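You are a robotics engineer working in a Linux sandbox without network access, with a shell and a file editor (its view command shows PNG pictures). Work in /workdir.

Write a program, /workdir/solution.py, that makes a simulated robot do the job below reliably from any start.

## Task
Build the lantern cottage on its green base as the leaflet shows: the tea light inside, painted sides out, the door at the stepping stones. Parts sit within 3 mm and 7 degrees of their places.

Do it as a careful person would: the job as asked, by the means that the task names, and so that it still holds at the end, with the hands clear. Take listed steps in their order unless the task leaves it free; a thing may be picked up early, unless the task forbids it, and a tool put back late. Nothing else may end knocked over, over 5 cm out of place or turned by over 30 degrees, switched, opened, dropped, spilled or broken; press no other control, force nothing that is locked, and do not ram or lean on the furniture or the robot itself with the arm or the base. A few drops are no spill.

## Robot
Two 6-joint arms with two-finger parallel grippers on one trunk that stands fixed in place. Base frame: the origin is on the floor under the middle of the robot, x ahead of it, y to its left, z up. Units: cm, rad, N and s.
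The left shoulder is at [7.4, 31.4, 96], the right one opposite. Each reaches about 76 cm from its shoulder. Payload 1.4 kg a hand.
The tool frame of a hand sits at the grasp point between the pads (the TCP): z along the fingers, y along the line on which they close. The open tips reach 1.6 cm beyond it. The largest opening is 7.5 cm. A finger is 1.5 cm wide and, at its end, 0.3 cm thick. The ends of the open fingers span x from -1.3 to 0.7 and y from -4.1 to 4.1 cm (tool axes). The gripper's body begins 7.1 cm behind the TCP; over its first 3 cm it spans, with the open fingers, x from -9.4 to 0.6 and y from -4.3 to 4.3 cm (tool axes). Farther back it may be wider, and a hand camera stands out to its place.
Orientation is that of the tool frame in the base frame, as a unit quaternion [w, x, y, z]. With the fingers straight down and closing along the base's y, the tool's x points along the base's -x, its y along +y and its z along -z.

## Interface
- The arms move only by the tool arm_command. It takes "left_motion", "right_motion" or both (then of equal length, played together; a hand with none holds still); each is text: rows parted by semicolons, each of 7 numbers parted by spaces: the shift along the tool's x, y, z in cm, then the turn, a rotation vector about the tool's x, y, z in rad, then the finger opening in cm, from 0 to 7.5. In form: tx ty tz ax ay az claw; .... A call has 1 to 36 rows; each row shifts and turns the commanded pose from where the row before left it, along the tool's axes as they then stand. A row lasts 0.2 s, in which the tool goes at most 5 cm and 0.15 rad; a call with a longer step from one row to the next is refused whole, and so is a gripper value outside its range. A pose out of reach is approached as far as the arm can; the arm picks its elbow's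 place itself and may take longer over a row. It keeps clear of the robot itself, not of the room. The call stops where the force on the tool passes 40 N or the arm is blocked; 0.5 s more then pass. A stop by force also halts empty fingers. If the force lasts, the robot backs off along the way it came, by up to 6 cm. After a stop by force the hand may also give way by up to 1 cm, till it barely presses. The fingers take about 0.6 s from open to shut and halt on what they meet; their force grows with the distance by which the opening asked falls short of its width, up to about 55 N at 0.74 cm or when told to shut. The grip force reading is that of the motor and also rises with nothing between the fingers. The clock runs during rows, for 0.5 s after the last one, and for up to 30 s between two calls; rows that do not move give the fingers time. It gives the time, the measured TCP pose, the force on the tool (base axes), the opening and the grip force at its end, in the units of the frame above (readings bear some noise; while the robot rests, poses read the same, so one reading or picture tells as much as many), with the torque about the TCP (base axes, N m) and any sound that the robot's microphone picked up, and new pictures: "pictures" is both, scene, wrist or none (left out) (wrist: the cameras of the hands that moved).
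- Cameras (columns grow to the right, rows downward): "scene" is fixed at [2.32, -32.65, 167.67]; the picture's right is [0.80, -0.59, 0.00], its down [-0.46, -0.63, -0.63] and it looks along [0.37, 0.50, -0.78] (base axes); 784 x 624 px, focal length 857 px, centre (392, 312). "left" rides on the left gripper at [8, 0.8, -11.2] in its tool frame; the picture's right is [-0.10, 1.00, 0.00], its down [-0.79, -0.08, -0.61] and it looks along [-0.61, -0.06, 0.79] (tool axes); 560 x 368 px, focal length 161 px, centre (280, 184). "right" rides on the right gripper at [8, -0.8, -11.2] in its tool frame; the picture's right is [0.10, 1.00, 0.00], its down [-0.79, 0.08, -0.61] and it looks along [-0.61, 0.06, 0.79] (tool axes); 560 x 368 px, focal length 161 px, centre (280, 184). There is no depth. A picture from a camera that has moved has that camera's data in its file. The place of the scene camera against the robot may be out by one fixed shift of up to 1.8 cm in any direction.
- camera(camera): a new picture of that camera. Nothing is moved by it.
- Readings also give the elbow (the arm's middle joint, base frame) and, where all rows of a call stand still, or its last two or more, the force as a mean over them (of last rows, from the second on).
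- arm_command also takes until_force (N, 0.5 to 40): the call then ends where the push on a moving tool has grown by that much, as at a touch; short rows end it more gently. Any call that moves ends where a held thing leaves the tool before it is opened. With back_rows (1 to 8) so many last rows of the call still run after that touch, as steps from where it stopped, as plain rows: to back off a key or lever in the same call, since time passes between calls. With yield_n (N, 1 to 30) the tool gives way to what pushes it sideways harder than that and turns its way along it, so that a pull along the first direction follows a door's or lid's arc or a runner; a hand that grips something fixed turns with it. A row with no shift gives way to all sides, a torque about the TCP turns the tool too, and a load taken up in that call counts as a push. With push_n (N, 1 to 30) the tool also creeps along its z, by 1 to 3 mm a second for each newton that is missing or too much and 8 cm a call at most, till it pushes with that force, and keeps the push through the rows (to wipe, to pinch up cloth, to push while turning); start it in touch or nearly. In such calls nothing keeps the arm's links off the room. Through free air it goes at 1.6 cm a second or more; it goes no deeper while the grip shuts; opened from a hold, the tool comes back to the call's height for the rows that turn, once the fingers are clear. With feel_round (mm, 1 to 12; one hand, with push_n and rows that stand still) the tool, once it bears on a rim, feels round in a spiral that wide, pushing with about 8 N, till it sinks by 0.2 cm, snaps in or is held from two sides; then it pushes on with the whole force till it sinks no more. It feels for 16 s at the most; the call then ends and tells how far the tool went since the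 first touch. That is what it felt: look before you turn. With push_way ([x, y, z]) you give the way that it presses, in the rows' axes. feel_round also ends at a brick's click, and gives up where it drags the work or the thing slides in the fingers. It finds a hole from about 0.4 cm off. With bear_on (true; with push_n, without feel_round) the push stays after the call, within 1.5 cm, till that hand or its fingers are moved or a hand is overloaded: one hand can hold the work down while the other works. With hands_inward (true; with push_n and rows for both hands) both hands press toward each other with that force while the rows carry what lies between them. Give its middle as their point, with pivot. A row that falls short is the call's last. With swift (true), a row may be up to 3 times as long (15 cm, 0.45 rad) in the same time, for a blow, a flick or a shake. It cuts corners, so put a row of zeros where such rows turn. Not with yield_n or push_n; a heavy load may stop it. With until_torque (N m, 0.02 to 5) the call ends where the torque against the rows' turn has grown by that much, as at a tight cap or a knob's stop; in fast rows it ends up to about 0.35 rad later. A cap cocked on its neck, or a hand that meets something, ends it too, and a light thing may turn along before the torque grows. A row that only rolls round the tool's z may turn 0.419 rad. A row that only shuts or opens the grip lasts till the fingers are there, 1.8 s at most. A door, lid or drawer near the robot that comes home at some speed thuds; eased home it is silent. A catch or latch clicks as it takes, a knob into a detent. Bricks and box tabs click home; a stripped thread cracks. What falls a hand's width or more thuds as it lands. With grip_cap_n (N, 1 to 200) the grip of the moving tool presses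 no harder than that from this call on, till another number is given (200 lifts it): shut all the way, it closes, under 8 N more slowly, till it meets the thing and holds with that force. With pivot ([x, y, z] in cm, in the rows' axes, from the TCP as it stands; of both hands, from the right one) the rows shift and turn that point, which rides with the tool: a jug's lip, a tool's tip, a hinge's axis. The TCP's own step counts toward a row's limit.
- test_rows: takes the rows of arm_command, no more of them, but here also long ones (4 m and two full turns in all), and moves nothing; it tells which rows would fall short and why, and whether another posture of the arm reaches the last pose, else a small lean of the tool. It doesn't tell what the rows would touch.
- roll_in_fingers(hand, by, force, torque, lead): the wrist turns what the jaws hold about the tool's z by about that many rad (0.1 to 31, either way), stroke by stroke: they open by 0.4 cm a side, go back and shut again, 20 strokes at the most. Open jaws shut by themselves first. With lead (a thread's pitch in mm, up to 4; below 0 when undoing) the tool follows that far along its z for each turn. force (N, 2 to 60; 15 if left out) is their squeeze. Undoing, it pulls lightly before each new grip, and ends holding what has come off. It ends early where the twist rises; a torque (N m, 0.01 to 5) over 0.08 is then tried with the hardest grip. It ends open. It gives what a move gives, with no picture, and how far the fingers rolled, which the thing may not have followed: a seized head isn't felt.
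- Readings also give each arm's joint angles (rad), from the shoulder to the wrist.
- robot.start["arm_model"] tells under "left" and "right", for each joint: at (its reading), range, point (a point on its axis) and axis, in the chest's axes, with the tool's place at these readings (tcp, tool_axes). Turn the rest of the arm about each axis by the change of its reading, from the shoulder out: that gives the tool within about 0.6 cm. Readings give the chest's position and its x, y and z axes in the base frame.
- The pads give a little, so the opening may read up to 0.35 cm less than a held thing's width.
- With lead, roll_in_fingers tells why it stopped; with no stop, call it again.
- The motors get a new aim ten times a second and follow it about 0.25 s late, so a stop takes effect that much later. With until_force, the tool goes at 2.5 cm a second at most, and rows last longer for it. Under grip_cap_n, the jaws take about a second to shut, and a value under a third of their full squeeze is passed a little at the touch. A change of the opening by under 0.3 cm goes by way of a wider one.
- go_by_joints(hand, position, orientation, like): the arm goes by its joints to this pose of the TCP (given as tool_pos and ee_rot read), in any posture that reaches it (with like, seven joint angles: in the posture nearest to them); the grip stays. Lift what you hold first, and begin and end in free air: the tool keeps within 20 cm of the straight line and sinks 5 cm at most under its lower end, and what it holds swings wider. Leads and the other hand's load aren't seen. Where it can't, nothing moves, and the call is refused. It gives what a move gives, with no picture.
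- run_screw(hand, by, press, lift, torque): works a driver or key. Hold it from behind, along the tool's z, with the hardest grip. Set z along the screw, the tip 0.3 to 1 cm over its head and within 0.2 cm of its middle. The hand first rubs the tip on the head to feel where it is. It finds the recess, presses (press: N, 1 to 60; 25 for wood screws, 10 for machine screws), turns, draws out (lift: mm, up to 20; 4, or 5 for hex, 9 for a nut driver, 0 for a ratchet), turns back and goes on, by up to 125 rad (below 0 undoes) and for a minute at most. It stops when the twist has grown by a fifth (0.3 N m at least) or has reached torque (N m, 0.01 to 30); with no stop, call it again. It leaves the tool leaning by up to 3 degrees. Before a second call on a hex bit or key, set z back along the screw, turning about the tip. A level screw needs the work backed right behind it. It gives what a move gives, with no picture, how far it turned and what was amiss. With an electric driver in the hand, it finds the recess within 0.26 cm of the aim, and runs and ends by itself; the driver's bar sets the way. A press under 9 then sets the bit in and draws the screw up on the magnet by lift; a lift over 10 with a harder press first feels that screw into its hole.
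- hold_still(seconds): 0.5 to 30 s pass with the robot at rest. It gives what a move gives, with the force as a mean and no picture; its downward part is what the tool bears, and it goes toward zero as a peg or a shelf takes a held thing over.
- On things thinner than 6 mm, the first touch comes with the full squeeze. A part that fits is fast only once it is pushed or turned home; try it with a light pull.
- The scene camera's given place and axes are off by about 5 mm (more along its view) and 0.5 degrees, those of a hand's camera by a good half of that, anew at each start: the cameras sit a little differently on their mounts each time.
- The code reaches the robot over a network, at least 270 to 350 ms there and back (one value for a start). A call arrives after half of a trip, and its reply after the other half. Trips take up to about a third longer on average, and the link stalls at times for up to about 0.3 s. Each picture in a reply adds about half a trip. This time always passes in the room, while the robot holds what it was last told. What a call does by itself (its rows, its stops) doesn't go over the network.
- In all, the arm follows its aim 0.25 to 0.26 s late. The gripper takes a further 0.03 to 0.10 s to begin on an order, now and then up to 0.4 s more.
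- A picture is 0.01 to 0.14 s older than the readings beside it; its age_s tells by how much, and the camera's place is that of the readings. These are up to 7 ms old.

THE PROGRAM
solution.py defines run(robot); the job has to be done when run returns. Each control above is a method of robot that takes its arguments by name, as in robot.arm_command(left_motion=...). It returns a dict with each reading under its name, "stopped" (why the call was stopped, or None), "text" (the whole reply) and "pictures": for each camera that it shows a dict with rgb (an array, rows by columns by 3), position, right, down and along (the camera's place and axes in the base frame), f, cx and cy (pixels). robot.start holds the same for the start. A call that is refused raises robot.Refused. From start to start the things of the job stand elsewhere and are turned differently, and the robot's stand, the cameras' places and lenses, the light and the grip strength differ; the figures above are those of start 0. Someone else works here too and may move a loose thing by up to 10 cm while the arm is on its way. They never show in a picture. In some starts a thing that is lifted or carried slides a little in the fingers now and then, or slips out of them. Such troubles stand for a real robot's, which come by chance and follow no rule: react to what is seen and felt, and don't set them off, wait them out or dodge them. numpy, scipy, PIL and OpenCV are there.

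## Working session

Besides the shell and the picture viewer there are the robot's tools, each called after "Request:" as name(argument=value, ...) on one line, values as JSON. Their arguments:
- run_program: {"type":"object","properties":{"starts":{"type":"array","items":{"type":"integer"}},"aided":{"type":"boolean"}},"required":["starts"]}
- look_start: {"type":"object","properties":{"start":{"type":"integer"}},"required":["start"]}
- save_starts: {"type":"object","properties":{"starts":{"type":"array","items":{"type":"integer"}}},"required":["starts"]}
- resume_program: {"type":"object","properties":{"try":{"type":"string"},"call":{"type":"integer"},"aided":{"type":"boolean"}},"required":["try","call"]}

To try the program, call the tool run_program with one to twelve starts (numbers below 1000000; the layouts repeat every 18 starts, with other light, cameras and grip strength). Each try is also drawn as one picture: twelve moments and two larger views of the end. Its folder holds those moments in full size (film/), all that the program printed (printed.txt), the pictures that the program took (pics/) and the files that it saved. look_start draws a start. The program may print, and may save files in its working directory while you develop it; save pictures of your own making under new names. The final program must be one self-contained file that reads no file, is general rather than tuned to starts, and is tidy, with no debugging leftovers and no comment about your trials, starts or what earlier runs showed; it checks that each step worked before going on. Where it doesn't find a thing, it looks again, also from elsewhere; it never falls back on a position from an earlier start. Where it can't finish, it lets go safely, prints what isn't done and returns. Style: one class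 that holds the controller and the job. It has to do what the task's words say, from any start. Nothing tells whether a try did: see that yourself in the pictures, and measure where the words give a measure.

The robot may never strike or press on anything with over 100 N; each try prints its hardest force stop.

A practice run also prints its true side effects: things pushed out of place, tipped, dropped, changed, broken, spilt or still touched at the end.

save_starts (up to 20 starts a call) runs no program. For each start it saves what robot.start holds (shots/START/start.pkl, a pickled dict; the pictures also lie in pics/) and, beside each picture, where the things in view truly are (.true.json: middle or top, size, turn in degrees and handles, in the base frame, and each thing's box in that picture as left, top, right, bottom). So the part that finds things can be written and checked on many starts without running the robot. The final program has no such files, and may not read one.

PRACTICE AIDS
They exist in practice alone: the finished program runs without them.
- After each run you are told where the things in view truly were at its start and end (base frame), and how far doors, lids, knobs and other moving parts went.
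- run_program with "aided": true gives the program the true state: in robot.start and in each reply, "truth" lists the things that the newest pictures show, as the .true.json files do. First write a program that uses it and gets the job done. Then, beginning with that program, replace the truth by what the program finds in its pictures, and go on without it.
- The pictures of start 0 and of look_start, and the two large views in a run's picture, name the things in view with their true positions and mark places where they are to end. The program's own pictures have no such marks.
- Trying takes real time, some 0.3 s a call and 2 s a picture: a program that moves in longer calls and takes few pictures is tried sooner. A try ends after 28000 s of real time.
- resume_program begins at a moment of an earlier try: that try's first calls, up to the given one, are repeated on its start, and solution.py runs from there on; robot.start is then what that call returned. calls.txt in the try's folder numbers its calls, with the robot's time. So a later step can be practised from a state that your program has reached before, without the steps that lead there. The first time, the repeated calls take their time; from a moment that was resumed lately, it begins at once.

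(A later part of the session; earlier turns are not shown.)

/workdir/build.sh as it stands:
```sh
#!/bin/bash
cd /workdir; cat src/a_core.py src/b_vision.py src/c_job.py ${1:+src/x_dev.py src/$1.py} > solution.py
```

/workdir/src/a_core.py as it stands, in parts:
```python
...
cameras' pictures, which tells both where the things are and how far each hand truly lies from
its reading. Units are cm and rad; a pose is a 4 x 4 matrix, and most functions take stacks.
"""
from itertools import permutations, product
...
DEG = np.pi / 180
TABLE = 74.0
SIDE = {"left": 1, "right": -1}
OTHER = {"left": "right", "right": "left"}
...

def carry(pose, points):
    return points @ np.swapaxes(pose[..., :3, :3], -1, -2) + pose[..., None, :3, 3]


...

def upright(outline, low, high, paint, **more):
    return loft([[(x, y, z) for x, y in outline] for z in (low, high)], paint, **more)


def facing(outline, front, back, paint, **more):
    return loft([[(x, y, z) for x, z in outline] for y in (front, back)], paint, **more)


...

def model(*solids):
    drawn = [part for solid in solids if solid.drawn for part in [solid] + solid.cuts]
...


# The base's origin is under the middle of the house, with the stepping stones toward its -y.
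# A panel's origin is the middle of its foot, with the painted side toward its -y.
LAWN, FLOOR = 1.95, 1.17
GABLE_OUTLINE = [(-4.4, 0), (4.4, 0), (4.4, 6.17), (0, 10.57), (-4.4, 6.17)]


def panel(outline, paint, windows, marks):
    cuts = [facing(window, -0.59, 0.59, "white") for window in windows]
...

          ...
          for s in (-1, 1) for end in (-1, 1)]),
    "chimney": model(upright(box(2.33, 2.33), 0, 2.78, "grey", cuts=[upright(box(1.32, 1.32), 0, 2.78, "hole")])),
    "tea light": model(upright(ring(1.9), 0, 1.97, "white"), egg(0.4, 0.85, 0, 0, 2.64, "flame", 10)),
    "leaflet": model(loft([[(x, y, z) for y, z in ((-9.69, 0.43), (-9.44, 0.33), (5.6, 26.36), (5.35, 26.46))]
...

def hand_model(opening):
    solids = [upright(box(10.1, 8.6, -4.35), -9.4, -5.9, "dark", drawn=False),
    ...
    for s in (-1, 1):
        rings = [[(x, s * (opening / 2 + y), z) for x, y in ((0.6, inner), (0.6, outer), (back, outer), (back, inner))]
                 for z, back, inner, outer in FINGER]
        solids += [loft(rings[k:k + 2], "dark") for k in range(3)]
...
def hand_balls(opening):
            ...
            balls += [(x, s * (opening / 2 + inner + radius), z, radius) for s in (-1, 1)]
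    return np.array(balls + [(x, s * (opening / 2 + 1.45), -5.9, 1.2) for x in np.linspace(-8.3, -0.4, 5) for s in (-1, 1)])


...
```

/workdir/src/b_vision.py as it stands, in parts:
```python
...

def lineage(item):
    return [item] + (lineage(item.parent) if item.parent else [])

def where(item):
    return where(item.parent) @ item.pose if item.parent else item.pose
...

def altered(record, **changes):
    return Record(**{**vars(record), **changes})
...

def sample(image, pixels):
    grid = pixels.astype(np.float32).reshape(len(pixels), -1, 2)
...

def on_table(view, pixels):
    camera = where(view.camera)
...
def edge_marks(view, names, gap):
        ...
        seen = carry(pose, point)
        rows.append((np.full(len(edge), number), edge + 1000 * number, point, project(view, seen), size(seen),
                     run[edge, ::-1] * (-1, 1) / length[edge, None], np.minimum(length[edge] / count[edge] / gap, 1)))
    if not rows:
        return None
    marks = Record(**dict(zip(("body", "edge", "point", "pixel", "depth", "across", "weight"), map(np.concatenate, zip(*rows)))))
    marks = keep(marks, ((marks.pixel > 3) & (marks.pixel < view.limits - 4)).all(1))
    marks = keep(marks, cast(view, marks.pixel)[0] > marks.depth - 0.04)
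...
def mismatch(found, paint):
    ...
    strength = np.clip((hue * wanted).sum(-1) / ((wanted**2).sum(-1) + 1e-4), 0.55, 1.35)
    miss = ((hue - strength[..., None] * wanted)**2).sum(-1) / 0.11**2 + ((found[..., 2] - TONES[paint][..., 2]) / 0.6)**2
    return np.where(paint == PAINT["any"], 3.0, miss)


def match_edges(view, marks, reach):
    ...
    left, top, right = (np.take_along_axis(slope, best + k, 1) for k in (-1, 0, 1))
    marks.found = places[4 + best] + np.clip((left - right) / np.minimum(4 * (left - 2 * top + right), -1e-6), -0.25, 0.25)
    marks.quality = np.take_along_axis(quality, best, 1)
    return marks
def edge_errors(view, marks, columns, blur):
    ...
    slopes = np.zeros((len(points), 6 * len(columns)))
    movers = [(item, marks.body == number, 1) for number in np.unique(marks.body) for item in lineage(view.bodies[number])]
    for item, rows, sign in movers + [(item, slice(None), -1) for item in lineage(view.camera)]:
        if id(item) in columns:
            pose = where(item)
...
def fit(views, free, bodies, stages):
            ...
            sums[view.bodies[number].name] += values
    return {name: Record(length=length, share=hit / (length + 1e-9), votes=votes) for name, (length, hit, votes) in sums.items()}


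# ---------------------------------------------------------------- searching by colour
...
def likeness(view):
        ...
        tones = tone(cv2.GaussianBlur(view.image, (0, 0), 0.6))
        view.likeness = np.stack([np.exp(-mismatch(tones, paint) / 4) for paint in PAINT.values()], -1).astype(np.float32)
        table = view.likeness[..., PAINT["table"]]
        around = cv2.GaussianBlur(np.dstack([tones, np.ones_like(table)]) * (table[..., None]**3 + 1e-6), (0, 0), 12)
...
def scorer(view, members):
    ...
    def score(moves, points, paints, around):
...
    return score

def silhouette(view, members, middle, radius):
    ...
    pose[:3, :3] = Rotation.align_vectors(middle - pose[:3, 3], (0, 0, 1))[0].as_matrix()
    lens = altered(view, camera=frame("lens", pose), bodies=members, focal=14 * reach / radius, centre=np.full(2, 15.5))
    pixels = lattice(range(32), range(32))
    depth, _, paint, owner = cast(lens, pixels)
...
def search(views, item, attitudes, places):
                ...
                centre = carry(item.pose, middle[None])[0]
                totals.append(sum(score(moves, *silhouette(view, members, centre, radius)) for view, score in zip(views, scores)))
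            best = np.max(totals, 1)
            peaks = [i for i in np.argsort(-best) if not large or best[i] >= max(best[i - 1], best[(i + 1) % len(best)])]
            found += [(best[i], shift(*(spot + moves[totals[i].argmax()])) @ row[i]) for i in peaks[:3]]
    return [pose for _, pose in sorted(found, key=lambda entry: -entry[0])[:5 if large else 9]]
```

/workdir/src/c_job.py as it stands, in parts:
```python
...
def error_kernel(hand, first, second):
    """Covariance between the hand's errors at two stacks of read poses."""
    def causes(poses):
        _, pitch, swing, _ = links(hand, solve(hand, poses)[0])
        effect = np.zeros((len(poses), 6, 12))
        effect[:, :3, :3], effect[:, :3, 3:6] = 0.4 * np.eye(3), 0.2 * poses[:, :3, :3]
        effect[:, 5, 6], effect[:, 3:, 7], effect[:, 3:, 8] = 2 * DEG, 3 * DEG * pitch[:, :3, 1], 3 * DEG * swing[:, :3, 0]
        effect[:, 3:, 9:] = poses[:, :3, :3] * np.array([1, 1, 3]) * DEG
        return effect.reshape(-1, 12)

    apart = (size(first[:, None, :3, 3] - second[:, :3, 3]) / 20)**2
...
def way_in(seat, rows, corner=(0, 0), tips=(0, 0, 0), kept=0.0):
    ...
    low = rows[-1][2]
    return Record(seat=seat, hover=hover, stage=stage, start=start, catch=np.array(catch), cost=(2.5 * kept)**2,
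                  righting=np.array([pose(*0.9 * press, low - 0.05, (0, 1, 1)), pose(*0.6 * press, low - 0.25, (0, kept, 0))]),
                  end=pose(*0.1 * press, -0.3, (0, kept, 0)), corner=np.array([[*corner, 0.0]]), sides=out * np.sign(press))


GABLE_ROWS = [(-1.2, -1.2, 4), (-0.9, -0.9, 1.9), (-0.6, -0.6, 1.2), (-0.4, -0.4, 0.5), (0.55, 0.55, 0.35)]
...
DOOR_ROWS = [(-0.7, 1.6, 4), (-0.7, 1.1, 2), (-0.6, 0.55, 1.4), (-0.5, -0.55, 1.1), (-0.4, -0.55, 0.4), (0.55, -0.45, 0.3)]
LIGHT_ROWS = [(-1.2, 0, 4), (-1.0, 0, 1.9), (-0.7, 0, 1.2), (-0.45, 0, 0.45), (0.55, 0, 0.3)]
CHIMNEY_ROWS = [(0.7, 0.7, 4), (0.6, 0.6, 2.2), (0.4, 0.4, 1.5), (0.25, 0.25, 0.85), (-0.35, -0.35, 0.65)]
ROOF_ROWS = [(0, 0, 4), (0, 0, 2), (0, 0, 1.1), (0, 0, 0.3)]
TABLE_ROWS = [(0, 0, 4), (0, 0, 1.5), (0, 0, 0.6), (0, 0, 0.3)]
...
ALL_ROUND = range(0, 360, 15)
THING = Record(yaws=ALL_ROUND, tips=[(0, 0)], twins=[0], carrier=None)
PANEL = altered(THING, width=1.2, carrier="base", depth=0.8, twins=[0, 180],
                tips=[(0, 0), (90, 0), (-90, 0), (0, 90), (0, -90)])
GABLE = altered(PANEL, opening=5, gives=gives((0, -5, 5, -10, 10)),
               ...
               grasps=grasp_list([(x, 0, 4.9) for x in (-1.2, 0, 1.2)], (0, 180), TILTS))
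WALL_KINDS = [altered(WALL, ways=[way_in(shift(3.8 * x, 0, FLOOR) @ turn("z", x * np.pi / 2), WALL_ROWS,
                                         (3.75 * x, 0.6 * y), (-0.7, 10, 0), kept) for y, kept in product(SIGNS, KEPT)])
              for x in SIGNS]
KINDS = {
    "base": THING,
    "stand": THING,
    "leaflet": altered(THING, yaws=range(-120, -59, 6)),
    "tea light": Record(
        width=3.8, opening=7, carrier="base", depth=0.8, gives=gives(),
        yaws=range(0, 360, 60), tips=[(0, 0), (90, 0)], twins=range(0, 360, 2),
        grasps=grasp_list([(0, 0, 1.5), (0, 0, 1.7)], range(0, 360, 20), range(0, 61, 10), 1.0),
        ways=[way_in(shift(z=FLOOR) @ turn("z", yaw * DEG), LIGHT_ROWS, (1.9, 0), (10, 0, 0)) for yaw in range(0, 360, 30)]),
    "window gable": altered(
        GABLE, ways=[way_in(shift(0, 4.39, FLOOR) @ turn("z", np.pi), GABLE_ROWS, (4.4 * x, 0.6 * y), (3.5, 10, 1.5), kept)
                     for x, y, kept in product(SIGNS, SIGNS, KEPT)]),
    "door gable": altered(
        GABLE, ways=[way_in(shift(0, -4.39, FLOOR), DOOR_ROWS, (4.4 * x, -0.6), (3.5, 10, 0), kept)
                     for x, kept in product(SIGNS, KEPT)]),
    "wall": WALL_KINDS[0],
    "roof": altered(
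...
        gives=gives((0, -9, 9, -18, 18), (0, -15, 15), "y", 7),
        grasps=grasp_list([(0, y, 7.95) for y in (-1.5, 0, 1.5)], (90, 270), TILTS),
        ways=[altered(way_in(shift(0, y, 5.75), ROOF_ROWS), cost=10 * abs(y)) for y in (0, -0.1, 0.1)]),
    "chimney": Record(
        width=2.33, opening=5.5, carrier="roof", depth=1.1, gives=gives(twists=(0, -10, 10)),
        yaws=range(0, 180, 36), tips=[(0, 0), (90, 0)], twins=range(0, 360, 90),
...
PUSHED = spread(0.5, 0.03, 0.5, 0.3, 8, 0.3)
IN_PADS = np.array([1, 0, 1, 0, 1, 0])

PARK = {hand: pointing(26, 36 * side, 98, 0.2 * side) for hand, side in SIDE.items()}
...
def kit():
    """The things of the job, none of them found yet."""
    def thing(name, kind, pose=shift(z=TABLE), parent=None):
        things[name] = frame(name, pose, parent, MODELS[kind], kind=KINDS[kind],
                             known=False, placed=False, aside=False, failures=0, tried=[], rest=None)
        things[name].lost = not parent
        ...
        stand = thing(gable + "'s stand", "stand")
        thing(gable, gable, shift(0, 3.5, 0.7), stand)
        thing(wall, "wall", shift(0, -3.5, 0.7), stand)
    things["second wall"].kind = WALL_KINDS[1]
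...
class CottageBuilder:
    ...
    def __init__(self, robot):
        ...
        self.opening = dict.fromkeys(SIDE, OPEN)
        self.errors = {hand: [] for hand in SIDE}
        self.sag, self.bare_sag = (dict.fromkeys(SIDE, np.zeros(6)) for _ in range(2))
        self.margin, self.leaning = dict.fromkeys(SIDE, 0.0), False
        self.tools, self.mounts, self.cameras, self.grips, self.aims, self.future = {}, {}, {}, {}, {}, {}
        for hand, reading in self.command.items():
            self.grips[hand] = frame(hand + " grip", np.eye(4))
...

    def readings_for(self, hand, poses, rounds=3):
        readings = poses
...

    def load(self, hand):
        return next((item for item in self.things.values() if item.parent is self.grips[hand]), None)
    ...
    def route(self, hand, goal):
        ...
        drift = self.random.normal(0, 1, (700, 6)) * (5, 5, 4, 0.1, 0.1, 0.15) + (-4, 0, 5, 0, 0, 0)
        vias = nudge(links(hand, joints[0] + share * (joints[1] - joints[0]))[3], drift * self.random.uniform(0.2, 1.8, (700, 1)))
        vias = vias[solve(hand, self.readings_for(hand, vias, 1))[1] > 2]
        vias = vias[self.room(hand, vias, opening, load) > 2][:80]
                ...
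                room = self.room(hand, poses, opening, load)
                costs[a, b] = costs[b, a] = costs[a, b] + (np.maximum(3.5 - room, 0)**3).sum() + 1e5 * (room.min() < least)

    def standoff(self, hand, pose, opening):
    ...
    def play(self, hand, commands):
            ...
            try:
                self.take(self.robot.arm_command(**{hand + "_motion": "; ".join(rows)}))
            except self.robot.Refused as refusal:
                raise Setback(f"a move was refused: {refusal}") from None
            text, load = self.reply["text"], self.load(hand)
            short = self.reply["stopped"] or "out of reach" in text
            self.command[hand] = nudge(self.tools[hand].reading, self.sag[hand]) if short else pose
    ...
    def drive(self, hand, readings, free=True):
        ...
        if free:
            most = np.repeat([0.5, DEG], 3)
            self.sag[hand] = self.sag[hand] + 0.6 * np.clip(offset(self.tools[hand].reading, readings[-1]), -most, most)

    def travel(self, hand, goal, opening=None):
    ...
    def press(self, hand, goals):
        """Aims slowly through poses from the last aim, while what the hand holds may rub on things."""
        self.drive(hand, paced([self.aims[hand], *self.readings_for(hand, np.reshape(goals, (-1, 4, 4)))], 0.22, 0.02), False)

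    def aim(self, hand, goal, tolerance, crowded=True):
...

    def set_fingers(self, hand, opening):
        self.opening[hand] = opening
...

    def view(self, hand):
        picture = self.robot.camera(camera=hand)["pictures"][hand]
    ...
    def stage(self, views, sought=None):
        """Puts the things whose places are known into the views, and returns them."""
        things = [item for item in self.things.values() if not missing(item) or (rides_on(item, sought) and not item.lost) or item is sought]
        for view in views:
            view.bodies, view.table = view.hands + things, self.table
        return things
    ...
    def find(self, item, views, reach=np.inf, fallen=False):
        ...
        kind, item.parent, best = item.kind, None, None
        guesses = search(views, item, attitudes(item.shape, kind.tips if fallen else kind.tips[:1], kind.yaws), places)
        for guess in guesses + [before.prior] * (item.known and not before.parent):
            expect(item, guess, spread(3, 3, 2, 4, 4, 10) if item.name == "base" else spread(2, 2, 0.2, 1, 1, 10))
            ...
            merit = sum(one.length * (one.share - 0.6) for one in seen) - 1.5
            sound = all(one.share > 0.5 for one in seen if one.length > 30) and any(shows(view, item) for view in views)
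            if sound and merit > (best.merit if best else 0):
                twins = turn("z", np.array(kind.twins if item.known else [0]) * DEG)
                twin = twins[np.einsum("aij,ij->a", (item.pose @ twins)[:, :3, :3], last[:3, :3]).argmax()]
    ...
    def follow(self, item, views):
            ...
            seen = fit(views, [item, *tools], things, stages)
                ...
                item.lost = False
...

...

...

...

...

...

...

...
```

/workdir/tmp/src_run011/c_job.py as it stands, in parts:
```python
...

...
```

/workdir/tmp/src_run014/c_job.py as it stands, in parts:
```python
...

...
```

```bash
cd /workdir; cat > tmp/tidy1.py <<'E'
def edit(p, pairs):
    s=open(p).read()
    for a,b in pairs:
        assert s.count(a)==1,(p,s.count(a),a)
        s=s.replace(a,b)
    open(p,'w').write(s)
def doc(head, text):
    ind=' '*(len(head)-len(head.lstrip())+4)
    return (head+'\n', head+'\n'+ind+'"""'+text+'"""\n')

edit('src/a_core.py',[
('''its reading. Units are cm and rad; a pose is a 4 x 4 matrix, and most functions take stacks.
''','''its reading. A part is led to its seat with one corner first, pressed against the sides that guide
it, righted, and looked at again before the next one is fetched.

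Units are cm and rad; a pose is a 4 x 4 matrix, and most functions also take stacks of them.
'''),
('TABLE = 74.0\n','TABLE = 74.0  # the height of its top\n'),
doc('def carry(pose, points):',"Points given in a pose's axes, in the axes that the pose is given in."),
doc('def upright(outline, low, high, paint, **more):','A prism on an outline in x and y.'),
doc('def facing(outline, front, back, paint, **more):','A prism on an outline in x and z.'),
doc('def model(*solids):',"A thing's shape: its solids, their edges, and the hulls and points by which gaps are measured."),
doc('def panel(outline, paint, windows, marks):','A wall or gable; its origin is the middle of its foot, with the painted side toward its -y.'),
('''# A panel's origin is the middle of its foot, with the painted side toward its -y.
LAWN, FLOOR = 1.95, 1.17
''','''LAWN, FLOOR = 1.95, 1.17  # the heights of its top and of the bottom of its grooves
'''),
doc('def hand_model(opening):','The gripper in its tool frame; only the fingers are matched in pictures.'),
('''        rings = [[(x, s * (opening / 2 + y), z) for x, y in ((0.6, inner), (0.6, outer), (back, outer), (back, inner))]
''','''        rings = [[(x, s * (opening / 2 + y), z) for x, y in ((0.6, inner), (0.6, outer), (back, outer), (back, inner))]
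'''),
('''    return np.array(balls + [(x, s * (opening / 2 + 1.45), -5.9, 1.2) for x in np.linspace(-8.3, -0.4, 5) for s in (-1, 1)])
''','''    balls += [(x, s * (opening / 2 + 1.45), -5.9, 1.2) for x in np.linspace(-8.3, -0.4, 5) for s in (-1, 1)]
    return np.array(balls)
'''),
('''    "chimney": model(upright(box(2.33, 2.33), 0, 2.78, "grey", cuts=[upright(box(1.32, 1.32), 0, 2.78, "hole")])),
''','''    "chimney": model(upright(box(2.33, 2.33), 0, 2.78, "grey", cuts=[upright(box(1.32, 1.32), 0, 2.78, "hole")])),
'''),
])
edit('src/b_vision.py',[
doc('def lineage(item):','A frame and all that it rides on.'),
doc('def where(item):',"A frame's pose in the robot's base frame."),
doc('def altered(record, **changes):','A copy of a record with some changes.'),
doc('def sample(image, pixels):',"The image's colours at places between its pixels."),
doc('def on_table(view, pixels):',"Where the rays through these pixels meet the table's plane."),
('''        rows.append((np.full(len(edge), number), edge + 1000 * number, point, project(view, seen), size(seen),
                     run[edge, ::-1] * (-1, 1) / length[edge, None], np.minimum(length[edge] / count[edge] / gap, 1)))
    if not rows:
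        return None
    marks = Record(**dict(zip(("body", "edge", "point", "pixel", "depth", "across", "weight"), map(np.concatenate, zip(*rows)))))
''','''        rows.append({"body": np.full(len(edge), number), "edge": edge + 1000 * number, "point": point,
                     "pixel": project(view, seen), "depth": size(seen),
                     "across": run[edge, ::-1] * (-1, 1) / length[edge, None],
                     "weight": np.minimum(length[edge] / count[edge] / gap, 1)})
    if not rows:
        return None
    marks = Record(**{name: np.concatenate([row[name] for row in rows]) for name in rows[0]})
'''),
('''    miss = ((hue - strength[..., None] * wanted)**2).sum(-1) / 0.11**2 + ((found[..., 2] - TONES[paint][..., 2]) / 0.6)**2
''','''    miss = ((hue - strength[..., None] * wanted)**2).sum(-1) / 0.11**2
    miss = miss + ((found[..., 2] - TONES[paint][..., 2]) / 0.6)**2
'''),
('''    marks.found = places[4 + best] + np.clip((left - right) / np.minimum(4 * (left - 2 * top + right), -1e-6), -0.25, 0.25)
''','''    vertex = (left - right) / np.minimum(4 * (left - 2 * top + right), -1e-6)
    marks.found = places[4 + best] + np.clip(vertex, -0.25, 0.25)
'''),
('''    movers = [(item, marks.body == number, 1) for number in np.unique(marks.body) for item in lineage(view.bodies[number])]
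''','''    movers = [(item, marks.body == number, 1)
              for number in np.unique(marks.body) for item in lineage(view.bodies[number])]
'''),
('''    return {name: Record(length=length, share=hit / (length + 1e-9), votes=votes) for name, (length, hit, votes) in sums.items()}
''','''    return {name: Record(length=length, share=hit / (length + 1e-9), votes=votes)
            for name, (length, hit, votes) in sums.items()}
'''),
('''        view.likeness = np.stack([np.exp(-mismatch(tones, paint) / 4) for paint in PAINT.values()], -1).astype(np.float32)
''','''        view.likeness = np.dstack([np.exp(-mismatch(tones, paint) / 4) for paint in PAINT.values()]).astype(np.float32)
'''),
('''        return gain(moves[:, None] + points, paints).sum(-1) * (1 + gain(moves[:, None] + around, -1).sum(-1) / max(len(around), 1))
''','''        unexplained = -gain(moves[:, None] + around, -1).sum(-1) / max(len(around), 1)
        return gain(moves[:, None] + points, paints).sum(-1) * (1 - unexplained)
'''),
('''    lens = altered(view, camera=frame("lens", pose), bodies=members, focal=14 * reach / radius, centre=np.full(2, 15.5))
''','''    lens = altered(view, camera=frame("lens", pose), bodies=members, focal=14 * reach / radius, centre=15.5)
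'''),
('''                totals.append(sum(score(moves, *silhouette(view, members, centre, radius)) for view, score in zip(views, scores)))
''','''                totals.append(sum(score(moves, *silhouette(view, members, centre, radius))
                                  for view, score in zip(views, scores)))
'''),
('''            peaks = [i for i in np.argsort(-best) if not large or best[i] >= max(best[i - 1], best[(i + 1) % len(best)])]
''','''            neighbours = np.maximum(np.roll(best, 1), np.roll(best, -1))
            peaks = [i for i in np.argsort(-best) if not large or best[i] >= neighbours[i]]
'''),
])
edit('src/c_job.py',[
('''    def causes(poses):
        _, pitch, swing, _ = links(hand, solve(hand, poses)[0])
        effect = np.zeros((len(poses), 6, 12))
        effect[:, :3, :3], effect[:, :3, 3:6] = 0.4 * np.eye(3), 0.2 * poses[:, :3, :3]
        effect[:, 5, 6], effect[:, 3:, 7], effect[:, 3:, 8] = 2 * DEG, 3 * DEG * pitch[:, :3, 1], 3 * DEG * swing[:, :3, 0]
''','''    def causes(poses):
        """What shifts of the base and the tool, and turns of the joints and the tool, do to the hand."""
        _, pitch, swing, _ = links(hand, solve(hand, poses)[0])
        effect = np.zeros((len(poses), 6, 12))
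        effect[:, :3, :3], effect[:, :3, 3:6] = 0.4 * np.eye(3), 0.2 * poses[:, :3, :3]
        effect[:, 3:, 6] = 2 * DEG * UP
        effect[:, 3:, 7], effect[:, 3:, 8] = 3 * DEG * pitch[:, :3, 1], 3 * DEG * swing[:, :3, 0]
'''),
('''    return Record(seat=seat, hover=hover, stage=stage, start=start, catch=np.array(catch), cost=(2.5 * kept)**2,
                  righting=np.array([pose(*0.9 * press, low - 0.05, (0, 1, 1)), pose(*0.6 * press, low - 0.25, (0, kept, 0))]),
                  end=pose(*0.1 * press, -0.3, (0, kept, 0)), corner=np.array([[*corner, 0.0]]), sides=out * np.sign(press))
''','''    righting = [pose(*0.9 * press, low - 0.05, (0, 1, 1)), pose(*0.6 * press, low - 0.25, (0, kept, 0))]
    return Record(seat=seat, hover=hover, stage=stage, start=start, catch=np.array(catch), righting=np.array(righting),
                  end=pose(*0.1 * press, -0.3, (0, kept, 0)), corner=np.array([[*corner, 0.0]]),
                  sides=out * np.sign(press), cost=(2.5 * kept)**2)
'''),
('''WALL_ROWS = [(-1.6, -1.2, 4), (-1.2, -0.9, 1.9), (-0.7, -0.6, 1.2), (-0.6, -0.4, 0.5), (-0.45, 0.7, 0.45), (0.45, 0.7, 0.3)]
DOOR_ROWS = [(-0.7, 1.6, 4), (-0.7, 1.1, 2), (-0.6, 0.55, 1.4), (-0.5, -0.55, 1.1), (-0.4, -0.55, 0.4), (0.55, -0.45, 0.3)]
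''','''WALL_ROWS = [(-1.6, -1.2, 4), (-1.2, -0.9, 1.9), (-0.7, -0.6, 1.2),
             (-0.6, -0.4, 0.5), (-0.45, 0.7, 0.45), (0.45, 0.7, 0.3)]
DOOR_ROWS = [(-0.7, 1.6, 4), (-0.7, 1.1, 2), (-0.6, 0.55, 1.4),
             (-0.5, -0.55, 1.1), (-0.4, -0.55, 0.4), (0.55, -0.45, 0.3)]
'''),
('''THING = Record(yaws=ALL_ROUND, tips=[(0, 0)], twins=[0], carrier=None)
PANEL = altered(THING, width=1.2, carrier="base", depth=0.8, twins=[0, 180],
''','''
# What is known of a kind of thing:
#   yaws, tips      the attitudes in which it is searched for
#   twins           the yaws in which it looks nearly the same
#   width, opening  its width between the pads, and how far they open for it
#   carrier, depth  what its seat is on, and how deep the seat is
#   cover           the later part that shuts it in
THING = Record(yaws=ALL_ROUND, tips=[(0, 0)], twins=[0], carrier=None, cover=None)
PANEL = altered(THING, width=1.2, carrier="base", depth=0.8, cover="roof", twins=[0, 180],
'''),
('''WALL_KINDS = [altered(WALL, ways=[way_in(shift(3.8 * x, 0, FLOOR) @ turn("z", x * np.pi / 2), WALL_ROWS,
                                         (3.75 * x, 0.6 * y), (-0.7, 10, 0), kept) for y, kept in product(SIGNS, KEPT)])
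              for x in SIGNS]
''','''WALL_KINDS = [altered(WALL, ways=[way_in(shift(3.8 * x, 0, FLOOR) @ turn("z", x * np.pi / 2), WALL_ROWS,
                                         (3.75 * x, 0.6 * y), (-0.7, 10, 0), kept)
                                  for y, kept in product(SIGNS, KEPT)])
              for x in SIGNS]
'''),
('''    "tea light": Record(
        width=3.8, opening=7, carrier="base", depth=0.8, gives=gives(),
''','''    "tea light": altered(
        THING, width=3.8, opening=7, carrier="base", depth=0.8, cover="window gable", gives=gives(),
'''),
('''        ways=[way_in(shift(z=FLOOR) @ turn("z", yaw * DEG), LIGHT_ROWS, (1.9, 0), (10, 0, 0)) for yaw in range(0, 360, 30)]),
    "window gable": altered(
        GABLE, ways=[way_in(shift(0, 4.39, FLOOR) @ turn("z", np.pi), GABLE_ROWS, (4.4 * x, 0.6 * y), (3.5, 10, 1.5), kept)
                     for x, y, kept in product(SIGNS, SIGNS, KEPT)]),
''','''        ways=[way_in(shift(z=FLOOR) @ turn("z", yaw * DEG), LIGHT_ROWS, (1.9, 0), (10, 0, 0))
              for yaw in range(0, 360, 30)]),
    "window gable": altered(
        GABLE, ways=[way_in(shift(0, 4.39, FLOOR) @ turn("z", np.pi), GABLE_ROWS,
                            (4.4 * x, 0.6 * y), (3.5, 10, 1.5), kept)
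                     for x, y, kept in product(SIGNS, SIGNS, KEPT)]),
'''),
('''        THING, width=1.34, opening=4.5, carrier="base", depth=0.62, tips=[(0, 0), (90, 0), (-90, 0)], twins=[0, 180],
        gives''','''        THING, width=1.34, opening=4.5, carrier="base", depth=0.62, tips=[(0, 0), (90, 0), (-90, 0)],
        twins=[0, 180], gives'''),
('''    "chimney": Record(
        width=2.33,''','''    "chimney": altered(
        THING, width=2.33,'''),
('''IN_PADS = np.array([1, 0, 1, 0, 1, 0])
''','''IN_PADS = np.array([1, 0, 1, 0, 1, 0])  # the ways in which a thing can move between the pads
'''),
('''    def thing(name, kind, pose=shift(z=TABLE), parent=None):
        things[name] = frame(name, pose, parent, MODELS[kind], kind=KINDS[kind],
''','''    def thing(name, kind, parent=None, y=0.0):
        pose = shift(0, y, 0.7 if parent else TABLE)
        things[name] = frame(name, pose, parent, MODELS[kind], kind=KINDS[kind],
'''),
('thing(gable, gable, shift(0, 3.5, 0.7), stand)','thing(gable, gable, stand, 3.5)'),
('thing(wall, "wall", shift(0, -3.5, 0.7), stand)','thing(wall, "wall", stand, -3.5)'),
('''        self.sag, self.bare_sag = (dict.fromkeys(SIDE, np.zeros(6)) for _ in range(2))
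        self.margin, self.leaning = dict.fromkeys(SIDE, 0.0), False
        self.tools, self.mounts, self.cameras, self.grips, self.aims, self.future = {}, {}, {}, {}, {}, {}
''','''        self.sag = dict.fromkeys(SIDE, np.zeros(6))  # what has to be added to an aim for the hand to get there
        self.bare_sag = dict(self.sag)  # the same without a load
        self.margin = dict.fromkeys(SIDE, 0.0)  # more room for an arm that has touched something
        self.leaning = False
        self.future = {}  # parts as they will stand later, while a plan looks ahead
        self.tools, self.mounts, self.cameras, self.grips, self.aims = {}, {}, {}, {}, {}
        self.reply = robot.start
'''),
('''        self.errors = {hand: [] for hand in SIDE}
''','''        self.errors = {hand: [] for hand in SIDE}  # read poses, with the nudges to the poses that pictures showed
'''),
doc('    def readings_for(self, hand, poses, rounds=3):','What the hand will read when it truly is at these poses.'),
doc('    def load(self, hand):','The part that a hand holds, if any.'),
('''        vias = nudge(links(hand, joints[0] + share * (joints[1] - joints[0]))[3], drift * self.random.uniform(0.2, 1.8, (700, 1)))
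''','''        drift *= self.random.uniform(0.2, 1.8, (700, 1))
        vias = nudge(links(hand, joints[0] + share * (joints[1] - joints[0]))[3], drift)
'''),
('''                costs[a, b] = costs[b, a] = costs[a, b] + (np.maximum(3.5 - room, 0)**3).sum() + 1e5 * (room.min() < least)
''','''                costs[a, b] += (np.maximum(3.5 - room, 0)**3).sum() + 1e5 * (room.min() < least)
                costs[b, a] = costs[a, b]
'''),
('''            most = np.repeat([0.5, DEG], 3)
            self.sag[hand] = self.sag[hand] + 0.6 * np.clip(offset(self.tools[hand].reading, readings[-1]), -most, most)
''','''            miss, most = offset(self.tools[hand].reading, readings[-1]), np.repeat([0.5, DEG], 3)
            self.sag[hand] = self.sag[hand] + 0.6 * np.clip(miss, -most, most)
'''),
('''        self.drive(hand, paced([self.aims[hand], *self.readings_for(hand, np.reshape(goals, (-1, 4, 4)))], 0.22, 0.02), False)
''','''        readings = self.readings_for(hand, np.reshape(goals, (-1, 4, 4)))
        self.drive(hand, paced([self.aims[hand], *readings], 0.22, 0.02), free=False)
'''),
doc('    def set_fingers(self, hand, opening):','Opens or shuts the fingers; returns the width that they come to.'),
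doc('    def view(self, hand):',"Takes a picture with a hand's camera."),
('''        things = [item for item in self.things.values() if not missing(item) or (rides_on(item, sought) and not item.lost) or item is sought]
''','''        things = [item for item in self.things.values()
                  if not missing(item) or item is sought or (rides_on(item, sought) and not item.lost)]
'''),
('''        guesses = search(views, item, attitudes(item.shape, kind.tips if fallen else kind.tips[:1], kind.yaws), places)
''','''        tips = kind.tips if fallen else kind.tips[:1]
        guesses = search(views, item, attitudes(item.shape, tips, kind.yaws), places)
'''),
('''            sound = all(one.share > 0.5 for one in seen if one.length > 30) and any(shows(view, item) for view in views)
            if sound and merit > (best.merit if best else 0):
''','''            sound = all(one.share > 0.5 for one in seen if one.length > 30)
            if sound and any(shows(view, item) for view in views) and merit > (best.merit if best else 0):
'''),
('''            if any(seen[one.name].length > 14 and seen[one.name].share > 0.62 for one in things if rides_on(one, item)):
''','''            members = [seen[one.name] for one in things if rides_on(one, item)]
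            if any(one.length > 14 and one.share > 0.62 for one in members):
'''),
('''    def review(self, item, views, urgent):''','''    def shut_in(self, item):
        """Whether a part is in its place behind a later one, so that it can't have moved."""
        return item.placed and item.kind.cover and self.things[item.kind.cover].placed

    def review(self, item, views, urgent):'''),
('''            if (item.lost or item.name in strays + urgent) and not (item.parent and missing(item.parent)):
''','''            unsure = item.lost or item.name in urgent or (item.name in strays and not self.shut_in(item))
            if unsure and not (item.parent and missing(item.parent)):
'''),
('''        for hand, pose in sorted(LOOKOUTS, key=lambda lookout: size(lookout[1][:2, 3] - where(item)[:2, 3] + (10, 0))):
''','''        best_spot = where(item)[:2, 3] - (10, 0)
        for hand, pose in sorted(LOOKOUTS, key=lambda lookout: size(lookout[1][:2, 3] - best_spot)):
'''),
('''        gives = kind.gives.poses if poses.ndim == 2 else kind.gives.poses[:1]
        tools = poses[..., None, None, :, :] @ gives[:, None] @ grasps
        return self.strain(hand, tools, kind.opening, part) + kind.gives.costs[:len(gives), None]
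''','''        turns = kind.gives.poses if poses.ndim == 2 else kind.gives.poses[:1]
        tools = poses[..., None, None, :, :] @ turns[:, None] @ grasps
        return self.strain(hand, tools, kind.opening, part) + kind.gives.costs[:len(turns), None]
'''),
('''        poses = np.array([(where(way.carrier) if way.carrier else np.eye(4)) @ [way.start, shift(z=0.3) @ way.righting[0], shift(z=0.3) @ way.end]
                          for way in ways])
''','''        poses = np.array([origin(way) @ [way.start, shift(z=0.3) @ way.righting[0], shift(z=0.3) @ way.end]
                          for way in ways])
'''),
('''GABLE_ROWS = [''','''def origin(way):
    """The pose in whose axes a way is given: that of its carrier, or the robot's base."""
    return where(way.carrier) if way.carrier else np.eye(4)


GABLE_ROWS = ['''),
('return (where(way.carrier) if way.carrier else np.eye(4)) @ poses @ self.grasp_on(part)','return origin(way) @ poses @ self.grasp_on(part)'),
('''            costs = np.minimum(costs, (self.taking(hand, part, poses, grasps.poses[good])[:, 0] + onward[good]).min(1))
''','''            taking = self.taking(hand, part, poses, grasps.poses[good])[:, 0]
            costs = np.minimum(costs, (taking + onward[good]).min(1))
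'''),
('''        return [altered(way_in(poses[i], TABLE_ROWS), carrier=None, index=None, cost=costs[i] + 5) for i in np.argsort(costs)[:200]]
''','''        return [altered(way_in(poses[i], TABLE_ROWS), carrier=None, index=None, cost=costs[i] + 5)
                for i in np.argsort(costs)[:200]]
'''),
('''                offers = [Record(hand=hand, grasps=self.grasp_on(part)[None], costs=np.zeros(1), gives=kind.gives.poses)]
''','''                offers = [Record(hand=hand, grasps=self.grasp_on(part)[None], costs=np.zeros(1), gives=[np.eye(4)])]
'''),
('''        for ways, count in ((self.seats, None), (self.stopovers, 15))[part.aside:]:
            if best.cost > 7:
                ways = ways(part)
''','''        for list_ways, count in ((self.seats, None), (self.stopovers, 15))[part.aside:]:
            if best.cost > 7:
                ways = list_ways(part)
'''),
('''        (walls[0].kind, walls[1].kind), plans = min(choices, key=lambda choice: sum(plan.cost for plan in choice[1]))
''','''        kinds, plans = min(choices, key=lambda choice: sum(plan.cost for plan in choice[1]))
        walls[0].kind, walls[1].kind = kinds
'''),
('''        part.rest, self.bare_sag[hand] = (part.parent, part.pose if part.parent else part.prior), self.sag[hand]
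''','''        self.bare_sag[hand] = self.sag[hand]
        part.rest = part.parent, part.pose if part.parent else part.prior
'''),
('''            self.drive(hand, paced([self.aims[hand], shift(*seat[:3, :3] @ push) @ self.aims[hand]], 0.2, 1), False)
''','''            farther = shift(*seat[:3, :3] @ push) @ self.aims[hand]
            self.drive(hand, paced([self.aims[hand], farther], 0.2, 1), free=False)
'''),
('''        free = (self.aim(hand, lambda: self.tool_poses(part, way, way.stage), 0.35, crowded=False)
                and self.aim(hand, lambda: self.tool_poses(part, way, way.start), 0.3 if guided or not way.carrier else 0.13))
''','''        tolerance = 0.3 if guided or not way.carrier else 0.13
        free = (self.aim(hand, lambda: self.tool_poses(part, way, way.stage), 0.35, crowded=False)
                and self.aim(hand, lambda: self.tool_poses(part, way, way.start), tolerance))
'''),
('''        except Setback as setback:
''','''        except (Setback, ValueError, self.robot.Refused) as setback:
'''),
('''            try:
                self.take(self.robot.arm_command(**{hand + "_motion": "; ".join(rows)}))
            except self.robot.Refused as refusal:
                raise Setback(f"a move was refused: {refusal}") from None
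''','''            self.take(self.robot.arm_command(**{hand + "_motion": "; ".join(rows)}))
'''),
('''    def build(self):
        if any(self.attempt(self.survey) for _ in range(2)):
            for item in self.things.values():
                if not item.known:
                    self.attempt(self.seek, item)
            chimney = self.things["chimney"]
            chimney.aside = chimney.known and bool(self.outlook(chimney, where(chimney)[None])[0] > 60)
            setbacks = 0
''','''    def prepare(self):
        """Looks for what the survey missed; marks the chimney to be moved first if the house would hem it in."""
        for item in self.things.values():
            if not item.known:
                self.attempt(self.seek, item)
        chimney = self.things["chimney"]
        chimney.aside = chimney.known and bool(self.outlook(chimney, where(chimney)[None])[0] > 60)

    def build(self):
        """Does the job as far as it can be done, sets down what is still held and parks the hands."""
        if any(self.attempt(self.survey) for _ in range(2)):
            self.attempt(self.prepare)
            setbacks = 0
'''),
])
E
python tmp/tidy1.py; ./build.sh; awk 'length>120{print FILENAME":"FNR": "length}' solution.py; wc -l solution.py; python -m pyflakes solution.py 2>&1 | head; python - <<'E'
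import re,ast
s=open('/workdir/solution.py').read(); t=ast.parse(s)
names=[n.name for n in ast.walk(t) if isinstance(n,(ast.FunctionDef,ast.ClassDef))]+[x.id for n in t.body if isinstance(n,ast.Assign) for x in ast.walk(n.targets[0]) if isinstance(x,ast.Name)]
print('unused',[n for n in names if len(re.findall(r'\b'+n+r'\b',s))<2])
print('nodoc',[n.name for n in ast.walk(t) if isinstance(n,ast.FunctionDef) and not ast.get_docstring(n)])
E
```

```text
solution.py:811: 121
1646 solution.py
python3.13: No module named pyflakes
unused ['__init__']
nodoc ['shift', 'turn', 'inverse', 'size', 'read_pose', 'camera_pose', 'box', 'ring', 'rounded', 'egg', 'rides_on', 'missing', 'view_of', 'project', 'rays', 'keep', 'lattice', 'run', 'gain', 'score', 'pose', 'thing', '__init__', 'take', 'park', 'lift', 'goal']
```

```bash
cd /workdir && ls && cat build.sh && wc -l src/* && sed -n 805,815p solution.py
```

```text
build.sh
dev
pics
runs
shots
solution.py
src
start0
tmp
#!/bin/bash
cd /workdir; cat src/a_core.py src/b_vision.py src/c_job.py ${1:+src/x_dev.py src/$1.py} > solution.py
   329 src/a_core.py
   408 src/b_vision.py
   909 src/c_job.py
    78 src/e2.py
    98 src/e3.py
    13 src/e4.py
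     2 src/e5.py
     3 src/e6.py
    18 src/e7.py
    14 src/e8.py
   150 src/x_dev.py
  2022 total
    lean that is kept.
    """
    out, press = np.sign(corner), np.array(rows[-1][:2])

    def pose(x, y, z, shares=(1, 1, 1)):
        tilt, lean, twist = np.multiply(tips, shares) * (out[0], -out[1], out.prod()) * DEG
        return seat @ shift(*out * (x, y), z) @ about((*corner, 0), turn("z", twist) @ turn("y", tilt) @ turn("x", lean))

    hover, stage, start, *catch = (pose(*row) for row in rows)
    low = rows[-1][2]
    righting = [pose(*0.9 * press, low - 0.05, (0, 1, 1)), pose(*0.6 * press, low - 0.25, (0, kept, 0))]
```

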